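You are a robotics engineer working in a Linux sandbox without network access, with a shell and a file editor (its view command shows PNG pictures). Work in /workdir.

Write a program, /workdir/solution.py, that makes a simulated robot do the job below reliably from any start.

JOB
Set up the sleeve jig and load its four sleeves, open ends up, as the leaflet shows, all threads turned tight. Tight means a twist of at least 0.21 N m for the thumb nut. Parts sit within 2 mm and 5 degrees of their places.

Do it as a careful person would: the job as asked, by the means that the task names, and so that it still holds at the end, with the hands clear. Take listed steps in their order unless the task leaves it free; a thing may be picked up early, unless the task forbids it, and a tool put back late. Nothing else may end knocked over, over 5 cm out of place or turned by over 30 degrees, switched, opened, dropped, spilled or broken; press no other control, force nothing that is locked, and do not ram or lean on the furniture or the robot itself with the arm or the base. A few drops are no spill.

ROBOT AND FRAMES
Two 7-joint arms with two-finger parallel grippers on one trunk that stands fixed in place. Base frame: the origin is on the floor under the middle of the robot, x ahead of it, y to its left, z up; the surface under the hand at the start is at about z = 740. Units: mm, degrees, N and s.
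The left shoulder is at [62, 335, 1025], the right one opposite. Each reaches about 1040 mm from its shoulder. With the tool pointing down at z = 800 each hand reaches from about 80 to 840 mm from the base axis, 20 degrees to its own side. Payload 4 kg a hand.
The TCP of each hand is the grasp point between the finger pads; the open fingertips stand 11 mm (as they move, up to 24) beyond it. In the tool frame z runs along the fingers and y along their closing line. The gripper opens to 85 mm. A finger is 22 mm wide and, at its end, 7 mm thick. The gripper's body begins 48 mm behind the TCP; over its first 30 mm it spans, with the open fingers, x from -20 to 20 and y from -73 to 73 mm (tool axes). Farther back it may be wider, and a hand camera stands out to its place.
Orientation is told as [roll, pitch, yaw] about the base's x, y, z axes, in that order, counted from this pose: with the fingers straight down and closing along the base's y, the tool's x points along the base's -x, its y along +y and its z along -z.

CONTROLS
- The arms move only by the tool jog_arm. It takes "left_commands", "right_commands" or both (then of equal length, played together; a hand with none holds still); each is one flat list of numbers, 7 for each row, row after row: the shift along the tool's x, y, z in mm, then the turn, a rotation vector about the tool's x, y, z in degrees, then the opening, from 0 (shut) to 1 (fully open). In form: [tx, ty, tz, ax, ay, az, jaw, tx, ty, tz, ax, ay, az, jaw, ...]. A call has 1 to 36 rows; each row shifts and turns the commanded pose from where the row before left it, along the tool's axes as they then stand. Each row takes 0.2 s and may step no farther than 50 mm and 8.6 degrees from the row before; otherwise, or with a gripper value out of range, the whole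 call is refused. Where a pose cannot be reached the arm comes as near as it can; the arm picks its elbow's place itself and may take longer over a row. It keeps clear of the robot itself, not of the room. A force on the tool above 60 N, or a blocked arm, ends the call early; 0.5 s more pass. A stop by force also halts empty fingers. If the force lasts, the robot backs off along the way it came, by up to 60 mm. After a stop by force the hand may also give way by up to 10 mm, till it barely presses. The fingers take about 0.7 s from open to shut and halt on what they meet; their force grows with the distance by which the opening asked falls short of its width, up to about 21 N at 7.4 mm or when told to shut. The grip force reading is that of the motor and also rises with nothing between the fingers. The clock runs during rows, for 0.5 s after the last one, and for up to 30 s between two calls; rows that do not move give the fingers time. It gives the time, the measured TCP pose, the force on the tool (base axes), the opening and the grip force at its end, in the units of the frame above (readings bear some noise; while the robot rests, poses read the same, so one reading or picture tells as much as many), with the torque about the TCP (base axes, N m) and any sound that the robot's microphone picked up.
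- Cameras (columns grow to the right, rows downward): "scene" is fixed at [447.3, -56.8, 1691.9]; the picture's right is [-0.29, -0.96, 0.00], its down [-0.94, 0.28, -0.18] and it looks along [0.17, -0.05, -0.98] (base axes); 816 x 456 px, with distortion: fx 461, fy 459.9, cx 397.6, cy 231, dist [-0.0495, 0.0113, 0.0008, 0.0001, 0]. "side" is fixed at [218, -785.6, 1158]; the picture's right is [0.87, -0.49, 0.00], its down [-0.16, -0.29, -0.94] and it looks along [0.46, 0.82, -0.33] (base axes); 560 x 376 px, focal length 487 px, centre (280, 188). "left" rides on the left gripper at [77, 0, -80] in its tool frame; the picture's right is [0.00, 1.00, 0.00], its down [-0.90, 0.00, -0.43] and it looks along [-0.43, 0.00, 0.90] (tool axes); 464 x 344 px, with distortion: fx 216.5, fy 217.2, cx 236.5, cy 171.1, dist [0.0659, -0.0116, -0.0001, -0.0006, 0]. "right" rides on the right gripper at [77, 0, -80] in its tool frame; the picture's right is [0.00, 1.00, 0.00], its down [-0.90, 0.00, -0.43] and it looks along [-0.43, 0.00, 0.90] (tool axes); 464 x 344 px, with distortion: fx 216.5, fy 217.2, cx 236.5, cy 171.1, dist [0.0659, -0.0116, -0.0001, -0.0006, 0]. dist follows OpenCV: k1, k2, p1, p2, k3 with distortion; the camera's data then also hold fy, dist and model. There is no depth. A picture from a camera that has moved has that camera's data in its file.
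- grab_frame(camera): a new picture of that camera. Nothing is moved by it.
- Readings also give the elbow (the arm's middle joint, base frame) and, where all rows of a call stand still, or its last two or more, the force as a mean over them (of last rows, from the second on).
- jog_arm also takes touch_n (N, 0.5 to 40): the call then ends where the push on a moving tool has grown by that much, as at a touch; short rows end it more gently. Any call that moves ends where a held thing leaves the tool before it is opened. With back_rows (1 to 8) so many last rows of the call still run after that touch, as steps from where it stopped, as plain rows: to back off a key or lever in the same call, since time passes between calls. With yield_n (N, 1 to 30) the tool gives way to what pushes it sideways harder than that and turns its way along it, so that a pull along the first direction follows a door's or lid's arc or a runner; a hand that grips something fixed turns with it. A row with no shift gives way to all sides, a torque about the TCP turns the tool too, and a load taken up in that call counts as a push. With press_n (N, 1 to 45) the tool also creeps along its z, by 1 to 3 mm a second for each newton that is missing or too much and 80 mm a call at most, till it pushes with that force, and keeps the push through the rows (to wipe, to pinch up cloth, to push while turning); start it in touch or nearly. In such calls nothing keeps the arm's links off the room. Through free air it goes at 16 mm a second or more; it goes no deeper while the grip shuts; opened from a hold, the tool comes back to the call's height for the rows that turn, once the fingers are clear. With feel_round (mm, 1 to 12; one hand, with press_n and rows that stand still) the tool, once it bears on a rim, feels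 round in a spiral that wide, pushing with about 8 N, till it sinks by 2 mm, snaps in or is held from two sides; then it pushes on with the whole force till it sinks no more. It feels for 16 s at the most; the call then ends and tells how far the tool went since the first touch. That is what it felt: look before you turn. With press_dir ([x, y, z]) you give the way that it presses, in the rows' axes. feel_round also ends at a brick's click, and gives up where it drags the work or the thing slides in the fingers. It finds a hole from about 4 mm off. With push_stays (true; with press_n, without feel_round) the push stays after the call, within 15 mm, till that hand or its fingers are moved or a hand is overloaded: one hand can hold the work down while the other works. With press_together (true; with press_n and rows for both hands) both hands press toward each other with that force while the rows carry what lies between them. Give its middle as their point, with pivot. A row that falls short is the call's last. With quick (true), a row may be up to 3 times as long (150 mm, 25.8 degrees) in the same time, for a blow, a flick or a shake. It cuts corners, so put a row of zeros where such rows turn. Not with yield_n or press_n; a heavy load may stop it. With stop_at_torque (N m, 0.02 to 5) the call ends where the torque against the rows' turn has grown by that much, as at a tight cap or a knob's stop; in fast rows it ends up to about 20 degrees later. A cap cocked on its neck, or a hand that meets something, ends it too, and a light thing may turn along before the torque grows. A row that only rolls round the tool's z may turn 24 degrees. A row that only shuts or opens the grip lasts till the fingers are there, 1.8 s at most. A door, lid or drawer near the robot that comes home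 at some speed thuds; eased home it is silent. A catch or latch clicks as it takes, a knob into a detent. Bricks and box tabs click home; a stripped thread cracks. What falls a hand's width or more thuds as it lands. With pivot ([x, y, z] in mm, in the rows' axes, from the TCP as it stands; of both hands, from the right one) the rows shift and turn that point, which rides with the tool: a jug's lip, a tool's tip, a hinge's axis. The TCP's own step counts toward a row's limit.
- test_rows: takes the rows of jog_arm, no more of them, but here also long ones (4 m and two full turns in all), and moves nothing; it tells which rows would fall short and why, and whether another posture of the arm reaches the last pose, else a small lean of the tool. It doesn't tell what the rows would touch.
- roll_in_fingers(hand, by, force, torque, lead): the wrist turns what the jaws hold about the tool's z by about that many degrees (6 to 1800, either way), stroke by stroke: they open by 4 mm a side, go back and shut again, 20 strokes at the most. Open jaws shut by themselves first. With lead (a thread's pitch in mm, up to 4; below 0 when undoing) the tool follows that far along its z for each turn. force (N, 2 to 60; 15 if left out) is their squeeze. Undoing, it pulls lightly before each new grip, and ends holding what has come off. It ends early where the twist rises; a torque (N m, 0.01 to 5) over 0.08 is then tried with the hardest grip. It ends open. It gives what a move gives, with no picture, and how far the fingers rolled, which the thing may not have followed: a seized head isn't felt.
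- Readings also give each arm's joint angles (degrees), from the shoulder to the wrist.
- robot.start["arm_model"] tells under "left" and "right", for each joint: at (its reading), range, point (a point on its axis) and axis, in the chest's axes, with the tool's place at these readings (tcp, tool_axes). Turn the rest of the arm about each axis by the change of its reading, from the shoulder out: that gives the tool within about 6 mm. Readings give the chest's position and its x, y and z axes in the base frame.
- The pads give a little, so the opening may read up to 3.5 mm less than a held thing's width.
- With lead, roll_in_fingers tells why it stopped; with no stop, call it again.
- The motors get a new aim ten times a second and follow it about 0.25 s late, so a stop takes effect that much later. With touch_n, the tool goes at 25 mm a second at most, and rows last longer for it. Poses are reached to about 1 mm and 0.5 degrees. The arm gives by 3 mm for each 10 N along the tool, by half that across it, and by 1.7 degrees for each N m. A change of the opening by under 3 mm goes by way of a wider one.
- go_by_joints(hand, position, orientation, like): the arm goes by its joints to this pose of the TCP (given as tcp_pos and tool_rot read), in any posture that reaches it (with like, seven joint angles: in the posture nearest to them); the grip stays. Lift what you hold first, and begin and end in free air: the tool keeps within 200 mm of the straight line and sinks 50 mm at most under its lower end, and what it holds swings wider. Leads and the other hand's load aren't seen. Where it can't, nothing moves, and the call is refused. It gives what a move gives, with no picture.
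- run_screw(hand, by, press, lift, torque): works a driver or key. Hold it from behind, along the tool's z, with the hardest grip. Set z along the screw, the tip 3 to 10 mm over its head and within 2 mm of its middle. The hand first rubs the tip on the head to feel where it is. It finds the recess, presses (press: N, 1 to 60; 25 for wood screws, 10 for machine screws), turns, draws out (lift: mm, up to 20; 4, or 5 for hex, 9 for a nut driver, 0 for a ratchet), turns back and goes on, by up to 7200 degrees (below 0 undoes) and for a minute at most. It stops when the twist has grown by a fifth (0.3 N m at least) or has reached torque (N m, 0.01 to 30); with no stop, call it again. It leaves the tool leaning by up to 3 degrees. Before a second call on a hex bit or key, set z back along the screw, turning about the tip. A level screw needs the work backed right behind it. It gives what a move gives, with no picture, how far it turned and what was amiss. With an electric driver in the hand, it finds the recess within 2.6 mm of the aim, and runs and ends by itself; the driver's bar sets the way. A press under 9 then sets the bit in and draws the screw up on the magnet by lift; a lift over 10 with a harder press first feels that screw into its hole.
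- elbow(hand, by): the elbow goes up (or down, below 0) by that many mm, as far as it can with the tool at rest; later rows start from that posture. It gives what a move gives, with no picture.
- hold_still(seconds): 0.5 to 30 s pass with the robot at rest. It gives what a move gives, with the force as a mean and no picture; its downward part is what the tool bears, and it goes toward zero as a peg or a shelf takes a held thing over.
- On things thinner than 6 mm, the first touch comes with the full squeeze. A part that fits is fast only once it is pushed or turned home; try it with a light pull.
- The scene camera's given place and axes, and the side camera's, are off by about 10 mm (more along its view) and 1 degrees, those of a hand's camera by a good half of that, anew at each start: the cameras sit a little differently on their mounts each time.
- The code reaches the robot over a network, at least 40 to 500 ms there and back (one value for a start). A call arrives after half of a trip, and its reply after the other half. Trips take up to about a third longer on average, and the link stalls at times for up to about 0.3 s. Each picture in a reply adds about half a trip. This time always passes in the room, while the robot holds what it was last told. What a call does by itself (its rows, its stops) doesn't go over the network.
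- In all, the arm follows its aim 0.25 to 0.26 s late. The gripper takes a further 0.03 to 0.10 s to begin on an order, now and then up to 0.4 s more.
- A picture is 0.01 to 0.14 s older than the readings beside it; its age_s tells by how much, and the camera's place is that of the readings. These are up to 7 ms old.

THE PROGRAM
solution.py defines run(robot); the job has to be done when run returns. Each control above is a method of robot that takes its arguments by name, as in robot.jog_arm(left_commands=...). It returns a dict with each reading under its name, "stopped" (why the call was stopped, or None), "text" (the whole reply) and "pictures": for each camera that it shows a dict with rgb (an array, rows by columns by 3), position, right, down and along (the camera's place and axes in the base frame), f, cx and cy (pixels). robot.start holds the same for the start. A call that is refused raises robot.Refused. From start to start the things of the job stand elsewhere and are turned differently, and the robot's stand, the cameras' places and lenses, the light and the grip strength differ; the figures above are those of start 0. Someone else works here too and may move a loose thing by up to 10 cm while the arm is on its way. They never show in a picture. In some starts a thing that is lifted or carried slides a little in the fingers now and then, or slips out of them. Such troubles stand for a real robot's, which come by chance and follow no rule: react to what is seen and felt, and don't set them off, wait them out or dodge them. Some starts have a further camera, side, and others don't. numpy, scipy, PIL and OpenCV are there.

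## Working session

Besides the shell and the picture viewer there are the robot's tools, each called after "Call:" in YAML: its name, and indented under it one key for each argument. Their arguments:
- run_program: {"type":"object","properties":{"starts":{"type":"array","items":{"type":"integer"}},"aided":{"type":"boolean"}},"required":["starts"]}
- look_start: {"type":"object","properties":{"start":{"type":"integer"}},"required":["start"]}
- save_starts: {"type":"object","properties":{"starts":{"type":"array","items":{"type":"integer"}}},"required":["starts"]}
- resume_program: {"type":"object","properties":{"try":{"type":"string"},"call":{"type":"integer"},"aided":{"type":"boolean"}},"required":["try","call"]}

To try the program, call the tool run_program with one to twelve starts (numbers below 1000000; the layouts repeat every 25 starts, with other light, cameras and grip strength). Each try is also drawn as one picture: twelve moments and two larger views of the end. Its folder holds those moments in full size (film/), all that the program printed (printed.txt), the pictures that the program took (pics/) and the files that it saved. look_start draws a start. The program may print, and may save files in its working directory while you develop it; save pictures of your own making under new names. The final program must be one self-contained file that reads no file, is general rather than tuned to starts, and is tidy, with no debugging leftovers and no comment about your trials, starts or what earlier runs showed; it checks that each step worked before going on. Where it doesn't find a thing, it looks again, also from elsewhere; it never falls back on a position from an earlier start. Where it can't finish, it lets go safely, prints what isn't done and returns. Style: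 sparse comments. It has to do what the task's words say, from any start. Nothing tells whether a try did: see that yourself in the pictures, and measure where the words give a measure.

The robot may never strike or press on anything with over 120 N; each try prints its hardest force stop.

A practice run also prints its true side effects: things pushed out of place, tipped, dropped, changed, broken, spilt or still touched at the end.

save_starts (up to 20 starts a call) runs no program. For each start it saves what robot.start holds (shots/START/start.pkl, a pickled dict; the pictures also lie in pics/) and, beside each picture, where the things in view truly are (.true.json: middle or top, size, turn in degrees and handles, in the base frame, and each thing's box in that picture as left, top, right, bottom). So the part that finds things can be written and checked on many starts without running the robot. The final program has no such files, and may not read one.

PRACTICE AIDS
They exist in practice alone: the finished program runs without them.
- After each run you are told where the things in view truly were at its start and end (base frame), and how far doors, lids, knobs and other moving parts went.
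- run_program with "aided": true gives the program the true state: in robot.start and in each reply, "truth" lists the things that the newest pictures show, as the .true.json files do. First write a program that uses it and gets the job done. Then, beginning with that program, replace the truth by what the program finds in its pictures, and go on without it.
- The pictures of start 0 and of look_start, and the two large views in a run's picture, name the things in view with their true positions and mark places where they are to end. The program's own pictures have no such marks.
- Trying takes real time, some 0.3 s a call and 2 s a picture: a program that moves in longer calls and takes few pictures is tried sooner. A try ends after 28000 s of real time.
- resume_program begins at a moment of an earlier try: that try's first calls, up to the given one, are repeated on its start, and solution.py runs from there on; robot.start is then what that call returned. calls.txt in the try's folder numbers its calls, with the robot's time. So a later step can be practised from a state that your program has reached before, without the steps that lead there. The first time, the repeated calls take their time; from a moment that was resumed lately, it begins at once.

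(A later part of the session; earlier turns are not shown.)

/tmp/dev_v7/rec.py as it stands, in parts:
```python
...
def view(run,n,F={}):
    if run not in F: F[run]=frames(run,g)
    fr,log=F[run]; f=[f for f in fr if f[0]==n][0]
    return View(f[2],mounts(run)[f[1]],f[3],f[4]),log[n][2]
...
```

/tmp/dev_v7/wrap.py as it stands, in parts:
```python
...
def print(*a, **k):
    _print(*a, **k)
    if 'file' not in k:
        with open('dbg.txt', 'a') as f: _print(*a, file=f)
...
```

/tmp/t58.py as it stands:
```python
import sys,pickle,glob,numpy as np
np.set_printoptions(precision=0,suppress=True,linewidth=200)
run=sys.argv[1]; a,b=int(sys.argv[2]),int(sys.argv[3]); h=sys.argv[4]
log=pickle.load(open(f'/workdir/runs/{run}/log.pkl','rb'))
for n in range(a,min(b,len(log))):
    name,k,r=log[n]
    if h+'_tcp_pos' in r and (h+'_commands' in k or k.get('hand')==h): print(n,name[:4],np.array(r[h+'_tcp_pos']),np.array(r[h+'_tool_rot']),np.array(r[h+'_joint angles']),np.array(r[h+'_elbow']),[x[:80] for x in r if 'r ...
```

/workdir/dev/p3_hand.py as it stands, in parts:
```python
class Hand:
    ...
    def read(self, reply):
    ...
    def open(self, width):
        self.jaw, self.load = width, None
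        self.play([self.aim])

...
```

Call:
run_program:
  starts: [3000,3001,3002,3003,3004,3005,3006,3007,3008,3009,3010,3011]
  aided: true

```text
start 3000: the program ran to its end; ended at 761 s after 234 calls; force stops 0; side effects: none; picture: runs/027_start3000/film.png
truly, at the start (base frame, mm): blue nest middle [694.0, -110.0, 753.0], turned -33.0 degrees; aluminium sleeve middle [593.0, -415.0, 778.0], turned 90.0 degrees; red nest middle [731.0, 43.0, 753.0], turned -24.0 degrees; copper sleeve middle [593.0, -375.0, 778.0], turned 90.0 degrees; blue nest middle [783.0, -158.0, 753.0], turned 166.0 degrees; aluminium sleeve middle [637.0, -375.0, 778.0], turned 90.0 degrees; red nest middle [583.0, 19.0, 753.0], turned 153.0 degrees; copper sleeve middle [637.0, -415.0, 778.0], turned 90.0 degrees; guide bridge middle [740.0, -170.0, 759.0], turned -90.0 degrees; thumb nut middle [600.0, 114.0, 748.0], turned 58.0 degrees; thumb nut middle [413.0, -124.0, 748.0], turned 79.0 degrees; gripper body middle [598.0, -565.0, 769.0], turned -90.0 degrees
truly, at the end (base frame, mm): blue nest middle [605.0, -96.0, 786.0], turned -31.0 degrees; aluminium sleeve middle [605.0, -200.0, 813.0], turned 128.0 degrees; red nest middle [605.0, -244.0, 786.0], turned -24.0 degrees; copper sleeve middle [606.0, -140.0, 813.0], turned 120.0 degrees; blue nest middle [605.0, -200.0, 786.0], turned 174.0 degrees; aluminium sleeve middle [604.0, -96.0, 813.0], turned 120.0 degrees; red nest middle [605.0, -140.0, 786.0], turned 125.0 degrees; copper sleeve middle [605.0, -244.0, 813.0], turned 105.0 degrees; guide bridge middle [605.0, -171.0, 814.0], turned -90.0 degrees; thumb nut middle [605.0, -42.0, 827.0], turned -65.0 degrees; thumb nut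 middle [605.0, -298.0, 827.0], turned -119.0 degrees; gripper body middle [598.0, -565.0, 769.0], turned -90.0 degrees; gripper body middle [598.0, -645.0, 769.0], turned -90.0 degrees; centring bush middle [545.0, -710.0, 749.0], turned 90.0 degrees
blue nest 74 mm left of the middle: the fingers met something beside the blue nest
The jig is set up and loaded.
real time 1009 cpu 25

start 3001: the program ran to its end; ended at 704 s after 248 calls; force stops 0; side effects: none; picture: runs/027_start3001/film.png
truly, at the start (base frame, mm): blue nest middle [423.0, -256.0, 753.0], turned -1.0 degrees; aluminium sleeve middle [543.0, -465.0, 778.0], turned 90.0 degrees; red nest middle [754.0, 76.0, 753.0], turned 18.0 degrees; copper sleeve middle [543.0, -425.0, 778.0], turned 90.0 degrees; blue nest middle [449.0, 6.0, 753.0], turned -12.0 degrees; aluminium sleeve middle [587.0, -425.0, 778.0], turned 90.0 degrees; red nest middle [677.0, 15.0, 753.0], turned 83.0 degrees; copper sleeve middle [587.0, -465.0, 778.0], turned 90.0 degrees; guide bridge middle [677.0, -237.0, 759.0], turned -90.0 degrees; thumb nut middle [502.0, 179.0, 748.0], turned -150.0 degrees; thumb nut middle [441.0, -185.0, 748.0], turned -30.0 degrees; gripper body middle [548.0, -615.0, 769.0], turned -90.0 degrees; gripper body middle [548.0, -695.0, 769.0], turned -90.0 degrees; leaflet middle [869.0, -265.0, 873.0], turned -90.0 degrees
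truly, at the end (base frame, mm): blue nest middle [555.0, -250.0, 786.0], turned 0.0 degrees; aluminium sleeve middle [555.0, -251.0, 813.0], turned 120.0 degrees; red nest middle [555.0, -294.0, 786.0], turned -27.0 degrees; copper sleeve middle [555.0, -189.0, 813.0], turned 120.0 degrees; blue nest middle [555.0, -146.0, 786.0], turned -27.0 degrees; aluminium sleeve middle [555.0, -146.0, 813.0], turned 120.0 degrees; red nest middle [555.0, -190.0, 786.0], turned 68.0 degrees; copper sleeve middle [555.0, -294.0, 813.0], turned 105.0 degrees; guide bridge middle [556.0, -220.0, 814.0], turned -90.0 degrees; thumb nut middle [555.0, -92.0, 827.0], turned 86.0 degrees; thumb nut middle [555.0, -348.0, 827.0], turned -123.0 degrees; gripper body middle [548.0, -615.0, 769.0], turned -90.0 degrees; gripper body middle [548.0, -695.0, 769.0], turned -90.0 degrees; centring bush middle [495.0, -760.0, 749.0], turned 90.0 degrees
The jig is set up and loaded.
real time 950 cpu 23

start 3002: the program ran to its end; ended at 684 s after 245 calls; force stops 0; side effects: none; picture: runs/027_start3002/film.png
truly, at the start (base frame, mm): blue nest middle [662.0, -26.0, 753.0], turned 170.0 degrees; aluminium sleeve middle [543.0, -465.0, 778.0], turned 90.0 degrees; red nest middle [443.0, -168.0, 753.0], turned 79.0 degrees; copper sleeve middle [543.0, -425.0, 778.0], turned 90.0 degrees; blue nest middle [499.0, 170.0, 753.0], turned 180.0 degrees; aluminium sleeve middle [587.0, -425.0, 778.0], turned 90.0 degrees; red nest middle [493.0, -32.0, 753.0], turned -12.0 degrees; copper sleeve middle [587.0, -465.0, 778.0], turned 90.0 degrees; guide bridge middle [675.0, -221.0, 759.0], turned -99.0 degrees; thumb nut middle [485.0, 14.0, 748.0], turned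 -15.0 degrees; thumb nut middle [434.0, -29.0, 748.0], turned 174.0 degrees; gripper body middle [548.0, -615.0, 769.0], turned -90.0 degrees; leaflet middle [846.0, -215.0, 873.0], turned -86.0 degrees
truly, at the end (base frame, mm): blue nest middle [555.0, -250.0, 786.0], turned 157.0 degrees; aluminium sleeve middle [556.0, -250.0, 813.0], turned 120.0 degrees; red nest middle [555.0, -294.0, 786.0], turned 65.0 degrees; copper sleeve middle [555.0, -190.0, 814.0], turned 120.0 degrees; blue nest middle [555.0, -146.0, 786.0], turned 150.0 degrees; aluminium sleeve middle [555.0, -146.0, 814.0], turned 120.0 degrees; red nest middle [555.0, -190.0, 786.0], turned -26.0 degrees; copper sleeve middle [555.0, -294.0, 813.0], turned 105.0 degrees; guide bridge middle [555.0, -219.0, 814.0], turned -90.0 degrees; thumb nut middle [555.0, -92.0, 827.0], turned -140.0 degrees; thumb nut middle [555.0, -348.0, 827.0], turned -14.0 degrees; gripper body middle [548.0, -615.0, 769.0], turned -90.0 degrees; gripper body middle [548.0, -695.0, 769.0], turned -90.0 degrees
The jig is set up and loaded.
real time 964 cpu 24

start 3003: the program ran to its end; ended at 811 s after 272 calls; force stops 0; side effects: none; picture: runs/027_start3003/film.png
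truly, at the start (base frame, mm): blue nest middle [661.0, 79.0, 753.0], turned -100.0 degrees; aluminium sleeve middle [643.0, -415.0, 778.0], turned 90.0 degrees; red nest middle [841.0, 2.0, 753.0], turned 49.0 degrees; copper sleeve middle [643.0, -375.0, 778.0], turned 90.0 degrees; blue nest middle [721.0, 40.0, 753.0], turned 33.0 degrees; aluminium sleeve middle [687.0, -375.0, 778.0], turned 90.0 degrees; red nest middle [668.0, 31.0, 753.0], turned -135.0 degrees; copper sleeve middle [687.0, -415.0, 778.0], turned 90.0 degrees; guide bridge middle [789.0, -154.0, 759.0], turned -92.0 degrees; thumb nut middle [611.0, 42.0, 748.0], turned 104.0 degrees; thumb nut middle [519.0, -202.0, 748.0], turned 98.0 degrees; gripper body middle [648.0, -565.0, 769.0], turned -90.0 degrees
truly, at the end (base frame, mm): blue nest middle [655.0, -96.0, 786.0], turned -114.0 degrees; aluminium sleeve middle [656.0, -200.0, 813.0], turned 105.0 degrees; red nest middle [655.0, -244.0, 786.0], turned 36.0 degrees; copper sleeve middle [655.0, -140.0, 813.0], turned 105.0 degrees; blue nest middle [655.0, -200.0, 786.0], turned 17.0 degrees; aluminium sleeve middle [654.0, -96.0, 813.0], turned 120.0 degrees; red nest middle [655.0, -140.0, 786.0], turned -150.0 degrees; copper sleeve middle [655.0, -244.0, 813.0], turned 105.0 degrees; guide bridge middle [655.0, -170.0, 814.0], turned -90.0 degrees; thumb nut middle [655.0, -42.0, 827.0], turned -21.0 degrees; thumb nut middle [655.0, -298.0, 827.0], turned 49.0 degrees; gripper body middle [648.0, -565.0, 769.0], turned -90.0 degrees
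The jig is set up and loaded.
real time 1124 cpu 24

start 3004: the program ran to its end; ended at 701 s after 228 calls; force stops 0; side effects: none; picture: runs/027_start3004/film.png
truly, at the start (base frame, mm): blue nest middle [787.0, -147.0, 753.0], turned -136.0 degrees; aluminium sleeve middle [593.0, -465.0, 778.0], turned 90.0 degrees; red nest middle [724.0, 8.0, 753.0], turned -164.0 degrees; copper sleeve middle [593.0, -425.0, 778.0], turned 90.0 degrees; blue nest middle [746.0, 119.0, 753.0], turned 82.0 degrees; aluminium sleeve middle [637.0, -425.0, 778.0], turned 90.0 degrees; red nest middle [606.0, -18.0, 753.0], turned 52.0 degrees; copper sleeve middle [637.0, -465.0, 778.0], turned 90.0 degrees; guide bridge middle [740.0, -220.0, 759.0], turned -90.0 degrees; thumb nut middle [486.0, -55.0, 748.0], turned 8.0 degrees; thumb nut middle [468.0, -137.0, 748.0], turned 107.0 degrees
truly, at the end (base frame, mm): blue nest middle [605.0, -250.0, 786.0], turned -137.0 degrees; aluminium sleeve middle [605.0, -250.0, 813.0], turned 120.0 degrees; red nest middle [605.0, -190.0, 786.0], turned 167.0 degrees; copper sleeve middle [606.0, -190.0, 813.0], turned 120.0 degrees; blue nest middle [605.0, -146.0, 786.0], turned 21.0 degrees; aluminium sleeve middle [606.0, -146.0, 813.0], turned 120.0 degrees; red nest middle [605.0, -294.0, 786.0], turned 8.0 degrees; copper sleeve middle [606.0, -294.0, 813.0], turned 105.0 degrees; guide bridge middle [605.0, -219.0, 814.0], turned -90.0 degrees; thumb nut middle [605.0, -92.0, 827.0], turned -105.0 degrees; thumb nut middle [605.0, -348.0, 827.0], turned -74.0 degrees; gripper body middle [598.0, -615.0, 769.0], turned -90.0 degrees
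The jig is set up and loaded.
real time 995 cpu 23

start 3005: the program ran to its end; ended at 17 s after 4 calls; force stops 0; side effects: none; picture: runs/027_start3005/film.png
truly, at the start (base frame, mm): blue nest middle [522.0, -7.0, 753.0], turned 126.0 degrees; aluminium sleeve middle [593.0, -465.0, 778.0], turned 90.0 degrees; red nest middle [473.0, -88.0, 753.0], turned 47.0 degrees; copper sleeve middle [593.0, -425.0, 778.0], turned 90.0 degrees; blue nest middle [741.0, -39.0, 753.0], turned -60.0 degrees; aluminium sleeve middle [637.0, -425.0, 778.0], turned 90.0 degrees; red nest middle [503.0, -160.0, 753.0], turned -32.0 degrees; copper sleeve middle [637.0, -465.0, 778.0], turned 90.0 degrees; guide bridge middle [740.0, -220.0, 759.0], turned -90.0 degrees; thumb nut middle [672.0, 129.0, 748.0], turned -106.0 degrees; thumb nut middle [573.0, -3.0, 748.0], turned -68.0 degrees
truly, at the end (base frame, mm): blue nest middle [522.0, -7.0, 753.0], turned 126.0 degrees; aluminium sleeve middle [593.0, -465.0, 778.0], turned 90.0 degrees; red nest middle [473.0, -88.0, 753.0], turned 47.0 degrees; copper sleeve middle [593.0, -425.0, 778.0], turned 90.0 degrees; blue nest middle [741.0, -39.0, 753.0], turned -60.0 degrees; aluminium sleeve middle [637.0, -425.0, 778.0], turned 90.0 degrees; red nest middle [503.0, -160.0, 753.0], turned -32.0 degrees; copper sleeve middle [637.0, -465.0, 778.0], turned 90.0 degrees; guide bridge middle [740.0, -220.0, 759.0], turned -90.0 degrees; thumb nut middle [672.0, 129.0, 748.0], turned -106.0 degrees; thumb nut middle [573.0, -3.0, 748.0], turned -68.0 degrees; gripper body middle [598.0, -615.0, 769.0], turned -90.0 degrees
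the right hand was stopped: out of reach
Not done: blue nest 74 mm left of the middle; red nest 30 mm left of the middle; blue nest 30 mm right of the middle; red nest 74 mm right of the middle; guide bridge; thumb nut 128 mm left of the middle; thumb nut 128 mm right of the middle; aluminium sleeve 74 mm left of the middle; copper sleeve 30 mm left of the middle; aluminium sleeve 30 mm right of the middle; copper sleeve 74 mm right of the middle
real time 13 cpu 0

start 3006: the program ran to its end; ended at 3817 s after 1374 calls; force stops 0; side effects: none; picture: runs/027_start3006/film.png
truly, at the start (base frame, mm): blue nest middle [743.0, -84.0, 753.0], turned 142.0 degrees; aluminium sleeve middle [643.0, -315.0, 778.0], turned 90.0 degrees; red nest middle [758.0, 116.0, 753.0], turned 32.0 degrees; copper sleeve middle [643.0, -275.0, 778.0], turned 90.0 degrees; blue nest middle [469.0, -93.0, 753.0], turned -169.0 degrees; aluminium sleeve middle [687.0, -275.0, 778.0], turned 90.0 degrees; red nest middle [524.0, 126.0, 753.0], turned -148.0 degrees; copper sleeve middle [687.0, -315.0, 778.0], turned 90.0 degrees; guide bridge middle [790.0, -70.0, 759.0], turned -90.0 degrees; thumb nut middle [451.0, 83.0, 748.0], turned -100.0 degrees; thumb nut middle [518.0, 182.0, 748.0], turned -119.0 degrees; centring bush middle [595.0, -610.0, 749.0], turned 90.0 degrees; centring bush middle [650.0, -610.0, 749.0], turned 90.0 degrees; gripper body middle [648.0, -545.0, 769.0], turned -90.0 degrees; tool plate middle [655.0, -760.0, 753.0], turned -90.0 degrees; gripper body middle [648.0, -465.0, 769.0], turned -90.0 degrees
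truly, at the end (base frame, mm): blue nest middle [655.0, -100.0, 786.0], turned 141.0 degrees; aluminium sleeve middle [656.0, -100.0, 813.0], turned 105.0 degrees; red nest middle [655.0, -144.0, 786.0], turned 31.0 degrees; copper sleeve middle [655.0, -40.0, 813.0], turned 104.0 degrees; blue nest middle [655.0, 4.0, 786.0], turned -168.0 degrees; aluminium sleeve middle [655.0, 4.0, 813.0], turned 15.0 degrees; red nest middle [655.0, -40.0, 786.0], turned -163.0 degrees; copper sleeve middle [657.0, -147.0, 823.0], turned 179.0 degrees; guide bridge middle [655.0, -70.0, 814.0], turned -90.0 degrees; thumb nut middle [655.0, -198.0, 827.0], turned 101.0 degrees; thumb nut middle [655.0, 58.0, 827.0], turned -171.0 degrees; centring bush middle [595.0, -610.0, 749.0], turned 90.0 degrees; gripper body middle [648.0, -465.0, 769.0], turned -90.0 degrees; gripper body middle [648.0, -545.0, 769.0], turned -90.0 degrees; centring bush middle [650.0, -610.0, 749.0], turned 90.0 degrees
copper sleeve 74 mm right of the middle: the copper sleeve is not seated
copper sleeve 74 mm right of the middle: no copper sleeve was found
copper sleeve 74 mm right of the middle: no copper sleeve was found
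copper sleeve 74 mm right of the middle: no copper sleeve was found
copper sleeve 74 mm right of the middle: no copper sleeve was found
copper sleeve 74 mm right of the middle: no copper sleeve was found
copper sleeve 74 mm right of the middle: no copper sleeve was found
copper sleeve 74 mm right of the middle: no copper sleeve was found
copper sleeve 74 mm right of the middle: no copper sleeve was found
copper sleeve 74 mm right of the middle: no copper sleeve was found
copper sleeve 74 mm right of the middle: no copper sleeve was found
copper sleeve 74 mm right of the middle: no copper sleeve was found
copper sleeve 74 mm right of the middle: no copper sleeve was found
copper sleeve 74 mm right of the middle: no copper sleeve was found
copper sleeve 74 mm right of the middle: no copper sleeve was found
This step could not be finished.
Not done: copper sleeve 74 mm right of the middle
real time 3945 cpu 97

start 3007: the program ran to its end; ended at 863 s after 251 calls; force stops 0; side effects: none; picture: runs/027_start3007/film.png
truly, at the start (base frame, mm): blue nest middle [642.0, -172.0, 753.0], turned 52.0 degrees; aluminium sleeve middle [543.0, -415.0, 778.0], turned 90.0 degrees; red nest middle [474.0, -117.0, 753.0], turned 113.0 degrees; copper sleeve middle [543.0, -375.0, 778.0], turned 90.0 degrees; blue nest middle [487.0, 92.0, 753.0], turned -44.0 degrees; aluminium sleeve middle [587.0, -375.0, 778.0], turned 90.0 degrees; red nest middle [351.0, -26.0, 753.0], turned -60.0 degrees; copper sleeve middle [587.0, -415.0, 778.0], turned 90.0 degrees; guide bridge middle [705.0, -151.0, 759.0], turned -90.0 degrees; thumb nut middle [721.0, 70.0, 748.0], turned -27.0 degrees; thumb nut middle [544.0, 179.0, 748.0], turned -125.0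 degrees
truly, at the end (base frame, mm): blue nest middle [555.0, -200.0, 786.0], turned 52.0 degrees; aluminium sleeve middle [554.0, -200.0, 813.0], turned 120.0 degrees; red nest middle [555.0, -244.0, 786.0], turned 114.0 degrees; copper sleeve middle [555.0, -140.0, 813.0], turned 120.0 degrees; blue nest middle [555.0, -96.0, 786.0], turned -59.0 degrees; aluminium sleeve middle [555.0, -95.0, 813.0], turned 120.0 degrees; red nest middle [555.0, -140.0, 786.0], turned -90.0 degrees; copper sleeve middle [555.0, -244.0, 813.0], turned 105.0 degrees; guide bridge middle [555.0, -170.0, 814.0], turned -90.0 degrees; thumb nut middle [555.0, -298.0, 827.0], turned 161.0 degrees; thumb nut middle [555.0, -42.0, 827.0], turned 112.0 degrees; gripper body middle [548.0, -565.0, 769.0], turned -90.0 degrees; gripper body middle [548.0, -645.0, 769.0], turned -90.0 degrees; centring bush middle [495.0, -710.0, 749.0], turned 90.0 degrees; centring bush middle [550.0, -710.0, 749.0], turned 90.0 degrees
The jig is set up and loaded.
real time 1107 cpu 23

start 3008: the program ran to its end; ended at 873 s after 266 calls; force stops 0; side effects: none; picture: runs/027_start3008/film.png
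truly, at the start (base frame, mm): blue nest middle [664.0, 63.0, 753.0], turned 175.0 degrees; aluminium sleeve middle [643.0, -415.0, 778.0], turned 90.0 degrees; red nest middle [577.0, 171.0, 753.0], turned -76.0 degrees; copper sleeve middle [643.0, -375.0, 778.0], turned 90.0 degrees; blue nest middle [518.0, -72.0, 753.0], turned 46.0 degrees; aluminium sleeve middle [687.0, -375.0, 778.0], turned 90.0 degrees; red nest middle [453.0, -5.0, 753.0], turned 70.0 degrees; copper sleeve middle [687.0, -415.0, 778.0], turned 90.0 degrees; guide bridge middle [753.0, -84.0, 754.0], turned -84.0 degrees; thumb nut middle [835.0, -196.0, 748.0], turned -103.0 degrees; thumb nut middle [522.0, 211.0, 748.0], turned -117.0 degrees
truly, at the end (base frame, mm): blue nest middle [655.0, -96.0, 786.0], turned 161.0 degrees; aluminium sleeve middle [656.0, -200.0, 813.0], turned 104.0 degrees; red nest middle [655.0, -140.0, 786.0], turned -106.0 degrees; copper sleeve middle [655.0, -140.0, 813.0], turned 105.0 degrees; blue nest middle [655.0, -200.0, 786.0], turned 32.0 degrees; aluminium sleeve middle [654.0, -96.0, 813.0], turned 120.0 degrees; red nest middle [655.0, -244.0, 786.0], turned 40.0 degrees; copper sleeve middle [655.0, -244.0, 813.0], turned 105.0 degrees; guide bridge middle [655.0, -170.0, 814.0], turned 90.0 degrees; thumb nut middle [655.0, -298.0, 827.0], turned -166.0 degrees; thumb nut middle [655.0, -42.0, 827.0], turned 120.0 degrees; gripper body middle [648.0, -565.0, 769.0], turned -90.0 degrees
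The jig is set up and loaded.
real time 1203 cpu 30

start 3009: the program ran to its end; ended at 910 s after 337 calls; force stops 0; side effects: none; picture: runs/027_start3009/film.png
truly, at the start (base frame, mm): blue nest middle [614.0, 179.0, 753.0], turned -80.0 degrees; aluminium sleeve middle [593.0, -365.0, 778.0], turned 90.0 degrees; red nest middle [681.0, -18.0, 753.0], turned -83.0 degrees; copper sleeve middle [593.0, -325.0, 778.0], turned 90.0 degrees; blue nest middle [505.0, -6.0, 753.0], turned 86.0 degrees; aluminium sleeve middle [637.0, -325.0, 778.0], turned 90.0 degrees; red nest middle [674.0, 68.0, 753.0], turned -61.0 degrees; copper sleeve middle [637.0, -365.0, 778.0], turned 90.0 degrees; guide bridge middle [740.0, -102.0, 759.0], turned -86.0 degrees; thumb nut middle [697.0, 170.0, 748.0], turned -37.0 degrees; thumb nut middle [537.0, 254.0, 748.0], turned 105.0 degrees
truly, at the end (base frame, mm): blue nest middle [605.0, -46.0, 786.0], turned -99.0 degrees; aluminium sleeve middle [606.0, -150.0, 813.0], turned 105.0 degrees; red nest middle [605.0, -194.0, 786.0], turned -82.0 degrees; copper sleeve middle [606.0, -90.0, 813.0], turned 120.0 degrees; blue nest middle [605.0, -150.0, 786.0], turned 27.0 degrees; aluminium sleeve middle [606.0, -46.0, 813.0], turned 120.0 degrees; red nest middle [605.0, -90.0, 786.0], turned -77.0 degrees; copper sleeve middle [606.0, -194.0, 813.0], turned 105.0 degrees; guide bridge middle [605.0, -120.0, 814.0], turned -90.0 degrees; thumb nut middle [605.0, -248.0, 827.0], turned -119.0 degrees; thumb nut middle [605.0, 8.0, 827.0], turned 42.0 degrees; gripper body middle [598.0, -515.0, 769.0], turned -90.0 degrees; centring bush middle [545.0, -660.0, 749.0], turned 90.0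 degrees; gripper body middle [598.0, -595.0, 769.0], turned -90.0 degrees; centring bush middle [600.0, -660.0, 749.0], turned 90.0 degrees
guide bridge: the guide bridge slipped out of the fingers
guide bridge: the guide bridge is not seated
thumb nut 128 mm right of the middle: the thumb nut slipped out of the fingers
thumb nut 128 mm right of the middle: the thumb nut slipped out of the fingers
The jig is set up and loaded.
real time 1246 cpu 50

start 3010: the program ran to its end; ended at 730 s after 236 calls; force stops 0; side effects: none; picture: runs/027_start3010/film.png
truly, at the start (base frame, mm): blue nest middle [342.0, -98.0, 753.0], turned -51.0 degrees; aluminium sleeve middle [543.0, -415.0, 778.0], turned 90.0 degrees; red nest middle [679.0, 158.0, 753.0], turned -69.0 degrees; copper sleeve middle [543.0, -375.0, 778.0], turned 90.0 degrees; blue nest middle [730.0, 153.0, 753.0], turned -123.0 degrees; aluminium sleeve middle [587.0, -375.0, 778.0], turned 90.0 degrees; red nest middle [459.0, -56.0, 753.0], turned 60.0 degrees; copper sleeve middle [587.0, -415.0, 778.0], turned 90.0 degrees; guide bridge middle [696.0, -244.0, 758.0], turned -84.0 degrees; thumb nut middle [635.0, 84.0, 748.0], turned 146.0 degrees; thumb nut middle [444.0, -188.0, 748.0], turned 155.0 degrees
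truly, at the end (base frame, mm): blue nest middle [555.0, -200.0, 786.0], turned -96.0 degrees; aluminium sleeve middle [555.0, -200.0, 813.0], turned 120.0 degrees; red nest middle [555.0, -140.0, 786.0], turned -83.0 degrees; copper sleeve middle [555.0, -139.0, 813.0], turned 120.0 degrees; blue nest middle [555.0, -96.0, 786.0], turned -152.0 degrees; aluminium sleeve middle [556.0, -96.0, 813.0], turned 120.0 degrees; red nest middle [555.0, -244.0, 786.0], turned 30.0 degrees; copper sleeve middle [555.0, -244.0, 813.0], turned 105.0 degrees; guide bridge middle [555.0, -169.0, 814.0], turned -90.0 degrees; thumb nut middle [555.0, -42.0, 827.0], turned 39.0 degrees; thumb nut middle [555.0, -298.0, 827.0], turned -16.0 degrees; gripper body middle [548.0, -565.0, 769.0], turned -90.0 degrees; gripper body middle [548.0, -645.0, 769.0], turned -90.0 degrees; centring bush middle [495.0, -710.0, 749.0], turned 90.0 degrees; centring bush middle [550.0, -710.0, 749.0], turned 90.0 degrees
The jig is set up and loaded.
real time 990 cpu 23

start 3011: the program ran to its end; ended at 919 s after 324 calls; force stops 0; side effects: none; picture: runs/027_start3011/film.png
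truly, at the start (base frame, mm): blue nest middle [488.0, 111.0, 753.0], turned -124.0 degrees; aluminium sleeve middle [593.0, -265.0, 778.0], turned 90.0 degrees; red nest middle [596.0, 159.0, 753.0], turned 6.0 degrees; copper sleeve middle [593.0, -225.0, 778.0], turned 90.0 degrees; blue nest middle [692.0, 258.0, 753.0], turned -134.0 degrees; aluminium sleeve middle [637.0, -225.0, 778.0], turned 90.0 degrees; red nest middle [688.0, -7.0, 753.0], turned -23.0 degrees; copper sleeve middle [637.0, -265.0, 778.0], turned 90.0 degrees; guide bridge middle [762.0, -106.0, 758.0], turned -93.0 degrees; thumb nut middle [358.0, 172.0, 748.0], turned -77.0 degrees; thumb nut middle [643.0, 213.0, 748.0], turned -179.0 degrees
truly, at the end (base frame, mm): blue nest middle [605.0, 54.0, 786.0], turned -123.0 degrees; aluminium sleeve middle [605.0, -50.0, 813.0], turned 105.0 degrees; red nest middle [605.0, 10.0, 786.0], turned -8.0 degrees; copper sleeve middle [606.0, 10.0, 813.0], turned 105.0 degrees; blue nest middle [605.0, -50.0, 786.0], turned -3.0 degrees; aluminium sleeve middle [605.0, 54.0, 813.0], turned 120.0 degrees; red nest middle [605.0, -94.0, 786.0], turned -23.0 degrees; copper sleeve middle [606.0, -94.0, 813.0], turned 105.0 degrees; guide bridge middle [605.0, -19.0, 814.0], turned -90.0 degrees; thumb nut middle [605.0, -148.0, 827.0], turned 115.0 degrees; thumb nut middle [605.0, 108.0, 827.0], turned 118.0 degrees; centring bush middle [545.0, -560.0, 749.0], turned 90.0 degrees; gripper body middle [598.0, -415.0, 769.0], turned -90.0 degrees; gripper body middle [598.0, -495.0, 769.0], turned -90.0 degrees; centring bush middle [600.0, -560.0, 749.0], turned 90.0 degrees
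blue nest 74 mm left of the middle: the blue nest slipped out of the fingers
blue nest 74 mm left of the middle: the blue nest is not seated
guide bridge: the guide bridge is not as it was seen
guide bridge: the guide bridge could not be gripped where it was
The jig is set up and loaded.
real time 1275 cpu 46
```

```bash
cd /workdir; cat runs/027_start3005/calls.log | cut -c1-400; python3 /tmp/t58.py 027_start3005 0 4 right | cut -c1-170; python3 /tmp/t58.py 027_start3005 0 1 left | cut -c1-170; echo; grep -n -B12 -A14 -m1 "is not seated" runs/027_start3006/dbg.txt | cut -c1-190
```

```text
1 3.8 l jog_  [330.1 428.8 1001.1] [-0.1 -0.1 90.3] F [0.2 -0.5 -0.4] Tz -0.02 o 85.2 j7 109.8 
2 7.3 r jog_  [555.4 -77.2 1025.1] [-0.1 0.4 -85.0] F [0.6 0.0 -0.8] Tz 0.0 o 85.0 j7 36.0 {'right hand out of reach, approached as far as the arm can': 'row 13 (row 13: joint 1 at its end (1 is at the shoulder); short by 10.0 mm and 2.0 degrees)'}
3 10.7 r jog_  [361.7 -442.8 1000.3] [32.3 -14.9 -89.3] F [0.8 0.0 0.1] Tz 0.01 o 85.0 j7 25.0 
4 16.6 r go_b {'position': [330.0, -430.0, 1000.0], 'orientation': [0, 0, -90.0], 'like': [-25.0, 1.0, -5.0, 115.0, 0.0, 64.0, 110.0]} [330.0 -429.8 1000.3] [0.1 -0.3 -89.8] F [0.2 0.1 -0.4] Tz -0.02 o 85.0 j7 110.4 
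2 jog_ [ 555.  -77. 1025.] [ -0.   0. -85.] [175. -55.  96.  62.  56. 100.  36.] [ 401. -342. 1272.] ['right hand out of reach, approached as far as the arm can']
3 jog_ [ 362. -443. 1000.] [ 32. -15. -89.] [ 92. -54.  42. 141.  68.  86.  25.] [  82. -668. 1274.] []

111-[259 804] held copper sleeve [ 2.7  0.1 -0.1] [ 0.   6.4 -0. ] truth-est [-0.5 -3.1 -0.3] tilt 0 yaw 105.0 jig [ 0.2 -0.2  0. ] -0.06 0.91
112-[265 813] gap 38.6 [ 0.9 -0.9  0.5]
113-[266 815] gap 38.6 [-0.2 -0.4  0.5]
114-[270 819] kept 0.18 slid 0.51 [ 5.3 -0.1  0.9] [ 0.1 12.2 -0. ] 14.72
115-[270 819] held copper sleeve [ 5.3 -0.1  0.9] [ 0.1 12.2 -0. ] truth-est [ 0.1 -8.1  1.2] tilt 6 yaw 105.0 jig [ 0.1 -0.4  0. ] -0.05 0.86
116-[275 827] gap 34.69 [0.3 0.  0. ]
117-[276 829] gap 34.09 [ 0.  -0.1  0.4]
118-[277 831] gap 32.39 [ 0.2 -1.  -0.2]
119-[278 834] gap 30.29 [-1.2 -0.5  0.5]
120-[280 846] gap -7.71 [ 0.3 -0.8  0.7]
121-[283 849] seated? copper sleeve 74 mm right of the middle [0.7 0.  5.1] 0.31 0.72 open 1.11 truth-est [ 1.6 -2.9  4.9] tilt 90 yaw 179.0
122-[289 868] seated? copper sleeve 74 mm right of the middle [ 1.3 -0.1  9.6] 0.3 0.81 open 1.14 truth-est [ 0.9 -2.8  0.4] tilt 90 yaw 179.0
123:copper sleeve 74 mm right of the middle: the copper sleeve is not seated
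124-[289 868] ----- copper sleeve 74 mm right of the middle
125-[291 875] hole aluminium sleeve 0.12 0.0
126-[291 875] hole aluminium sleeve 0.2 0.0
127-[291 875] hole aluminium sleeve 0.17 0.0
128-[291 875] hole aluminium sleeve 0.13 0.0
129-[299 895] inspected copper sleeve [ 657.7 -190.3  756.9] [ 629.3 -188.4  771.3] [-0.   1.  -0.1] 0.05 truth-est [27.7 41.4 51.7] tilt 90 yaw 179.0
130-[308 919] inspected copper sleeve [ 635.1 -171.3  754.5] [ 635.1 -171.3  754.5] [0. 0. 1.] 0.0 truth-est [21.9 24.3 68.5] tilt 90 yaw 179.0
131-[314 930] inspected copper sleeve [ 646.4 -119.1  788.5] [633.5 -60.4 787.8] [-0.1 -0.1  1. ] 0.05 truth-est [21.5 20.4 25.2] tilt 0 yaw 104.0
132-[322 952] inspected copper sleeve [ 673.  -243.   742.8] [ 673.  -243.   742.8] [0. 0. 1.] 0.0 truth-est [-16.   96.   80.2] tilt 90 yaw 179.0
133-[336 989] inspected copper sleeve [ 689.1 -153.2  787.5] [ 689.1 -153.2  787.5] [0. 0. 1.] 0.0 truth-est [-32.1   6.2  35.5] tilt 90 yaw 179.0
134-copper sleeve 74 mm right of the middle: no copper sleeve was found
135-[352 1030] ----- copper sleeve 74 mm right of the middle
136-[355 1038] hole aluminium sleeve 0.2 0.0
137-[355 1038] hole aluminium sleeve 0.22 0.0
```

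```bash
cd /workdir; cat > /tmp/u1.py <<'E'
exec(open('/workdir/dev/rec.py').read())
run='027_start3006'
ims=[]
for n in (257,259,268,270,283,285,287,289):
    try: v,rep=view(run,n)
    except Exception as e: print(n,e); continue
    ims.append(cv2.resize(np.clip(v.raw,0,255).astype(np.uint8)[40:300,120:350],None,fx=2,fy=2,interpolation=cv2.INTER_CUBIC))
from PIL import Image
Image.fromarray(np.vstack([np.hstack(ims[:4]),np.hstack(ims[4:8])])).save('/tmp/m.png')
E
python3 /tmp/u1.py; sed -n '250,283p' runs/027_start3006/calls.log | cut -c1-200 | grep -v " grab" | cut -c1-175; grep -B3 -m1 "259 804. held" runs/027_start3006/dbg.txt | cut -c1-150
```

```text
251 790.1 r jog_  [687.7 -313.5 853.7] [0.1 -0.2 -104.9] F [0.8 -0.6 -0.4] Tz -0.04 o 24.5 j7 67.9 
252 792.9 r jog_ {'touch_n': 5} [688.2 -314.4 815.7] [0.1 -0.2 -105.0] F [0.6 -0.1 -1.0] Tz -0.01 o 24.5 j7 67.6 
253 794.2 r jog_  [687.5 -314.8 818.1] [0.2 -0.2 -104.9] F [0.1 0.3 0.2] Tz -0.03 o 25.1 j7 67.6 
254 795.6 r jog_  [687.4 -314.7 817.8] [0.1 -0.2 -104.9] F [0.6 -0.4 -0.5] Tz 0.03 o 7.2 j7 67.6 
255 798.0 r jog_  [687.4 -313.9 858.3] [0.2 -0.2 -104.9] F [0.7 0.5 -0.4] Tz -0.01 o 7.2 j7 67.9 
256 802.2 r jog_  [654.1 -142.5 924.1] [-0.1 0.1 -90.4] F [-0.2 -0.3 0.1] Tz -0.01 o 7.2 j7 66.0 
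258 804.1 r jog_  [655.4 -141.7 905.2] [0.0 0.1 -90.4] F [0.6 0.1 -1.0] Tz -0.03 o 7.2 j7 65.7 
260 806.1 r jog_  [656.0 -141.9 892.7] [0.1 -6.4 -90.4] F [0.6 0.5 -0.4] Tz -0.01 o 7.2 j7 62.7 
261 807.6 r jog_  [655.4 -142.5 893.6] [-0.1 -6.6 -90.0] F [-0.9 0.4 -0.2] Tz 0.02 o 7.2 j7 63.2 
262 808.8 r jog_  [653.8 -144.0 893.6] [0.0 -6.5 -90.1] F [0.3 0.8 -0.3] Tz -0.01 o 7.2 j7 63.0 
263 810.0 r jog_  [655.1 -143.3 893.4] [0.0 -6.5 -90.6] F [0.3 0.5 0.7] Tz -0.01 o 7.2 j7 62.6 
264 811.2 r jog_  [655.1 -143.3 893.4] [0.0 -6.5 -90.6] F [-1.7 0.7 -0.3] Tz -0.01 o 7.2 j7 62.6 
265 812.9 r jog_ {'touch_n': 5} [655.4 -142.9 890.6] [-0.1 -6.5 -90.6] F [0.9 -0.9 0.5] Tz 0.02 o 7.2 j7 62.6 {'stopped': 'stopped in row 4 (right hand): the force on the tool
266 814.8 r jog_ {'touch_n': 9} [655.4 -142.9 890.6] [0.1 -6.5 -90.7] F [-0.2 -0.4 0.5] Tz 0.02 o 7.2 j7 62.4 {'stopped': 'stopped in row 5 (right hand): the force on the tool
267 817.4 r jog_  [655.4 -144.0 925.1] [0.2 -6.5 -90.2] F [1.3 -0.8 0.0] Tz 0.02 o 7.2 j7 63.8 
269 819.3 r jog_  [653.8 -143.4 904.3] [0.2 -6.5 -90.2] F [-0.7 0.5 0.8] Tz -0.03 o 7.2 j7 63.1 
271 821.5 r jog_  [654.3 -138.8 893.8] [-0.1 -18.4 -90.2] F [-0.1 -0.7 0.1] Tz -0.02 o 7.2 j7 59.4 
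272 822.8 r jog_  [655.0 -138.5 895.0] [0.3 -18.7 -90.4] F [-0.4 -0.6 -0.2] Tz -0.01 o 7.2 j7 59.1 
273 824.0 r jog_  [655.2 -139.9 895.1] [0.3 -18.7 -90.4] F [-1.0 0.2 -0.1] Tz -0.03 o 7.2 j7 59.2 
274 825.2 r jog_  [655.1 -139.8 894.8] [0.3 -18.7 -90.4] F [-0.2 0.4 -0.6] Tz 0.0 o 7.2 j7 59.2 
275 827.2 r jog_ {'touch_n': 5} [654.7 -140.0 888.0] [0.3 -18.7 -90.4] F [0.3 0.0 0.0] Tz 0.0 o 7.2 j7 58.8 {'stopped': 'stopped in row 6 (right hand): the force on the tool c
276 829.1 r jog_ {'touch_n': 9} [654.8 -140.8 887.4] [0.3 -18.7 -90.4] F [0.0 -0.1 0.4] Tz 0.01 o 7.2 j7 58.9 {'stopped': 'stopped in row 5 (right hand): the force on the tool
277 831.4 r jog_ {'touch_n': 12} [656.1 -137.2 885.7] [0.3 -18.7 -90.4] F [0.2 -1.0 -0.2] Tz 0.02 o 7.2 j7 58.8 {'stopped': 'stopped in row 7 (right hand): the force on the to
278 833.5 r jog_ {'touch_n': 12} [656.4 -134.0 883.6] [0.3 -18.7 -90.4] F [-1.2 -0.5 0.5] Tz 0.01 o 7.2 j7 58.6 {'stopped': 'stopped in row 6 (right hand): the force on the to
279 844.3 r jog_ {'press_n': 10, 'press_dir': [0.3206129905856763, -0.004959558755027099, 0.9471972936219069], 'feel_round': 4} [656.6 -120.8 845.6] [1.0 -26.9 -90.9] F [-1.2 
280 845.7 r jog_ {'touch_n': 5} [656.6 -121.0 845.6] [0.6 -26.7 -90.8] F [0.3 -0.8 0.7] Tz 0.01 o 7.2 j7 55.5 {'stopped': 'stopped in row 2 (right hand): the force on the tool
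281 847.0 r jog_  [656.5 -120.9 845.7] [0.5 -26.7 -90.8] F [0.3 1.0 0.4] Tz -0.04 o 15.7 j7 55.5 
282 849.2 r jog_  [656.3 -108.5 899.4] [0.6 -26.7 -90.8] F [-0.1 -0.2 0.5] Tz 0.01 o 15.7 j7 58.6 
[248 785] grip plan right [ 687.1 -314.9  817.9] -105.0 [-0. -0.  0.] (7.4, 25) slant 0.0
[250 788] examined copper sleeve [ 687.1 -314.8  778.8] [-0.  0.  1.] 0.62 0.58 truth-est [-0.1 -0.2 -0.8] tilt 0 yaw 90.0
[259 804] kept 0.26 slid 0.46 [ 2.7  0.1 -0.1] [ 0.2  7.2 -0. ] 8.06
[259 804] held copper sleeve [ 2.7  0.1 -0.1] [ 0.   6.4 -0. ] truth-est [-0.5 -3.1 -0.3] tilt 0 yaw 105.0 jig [ 0.2 -0.2  0. ] -0.06 0.91
```

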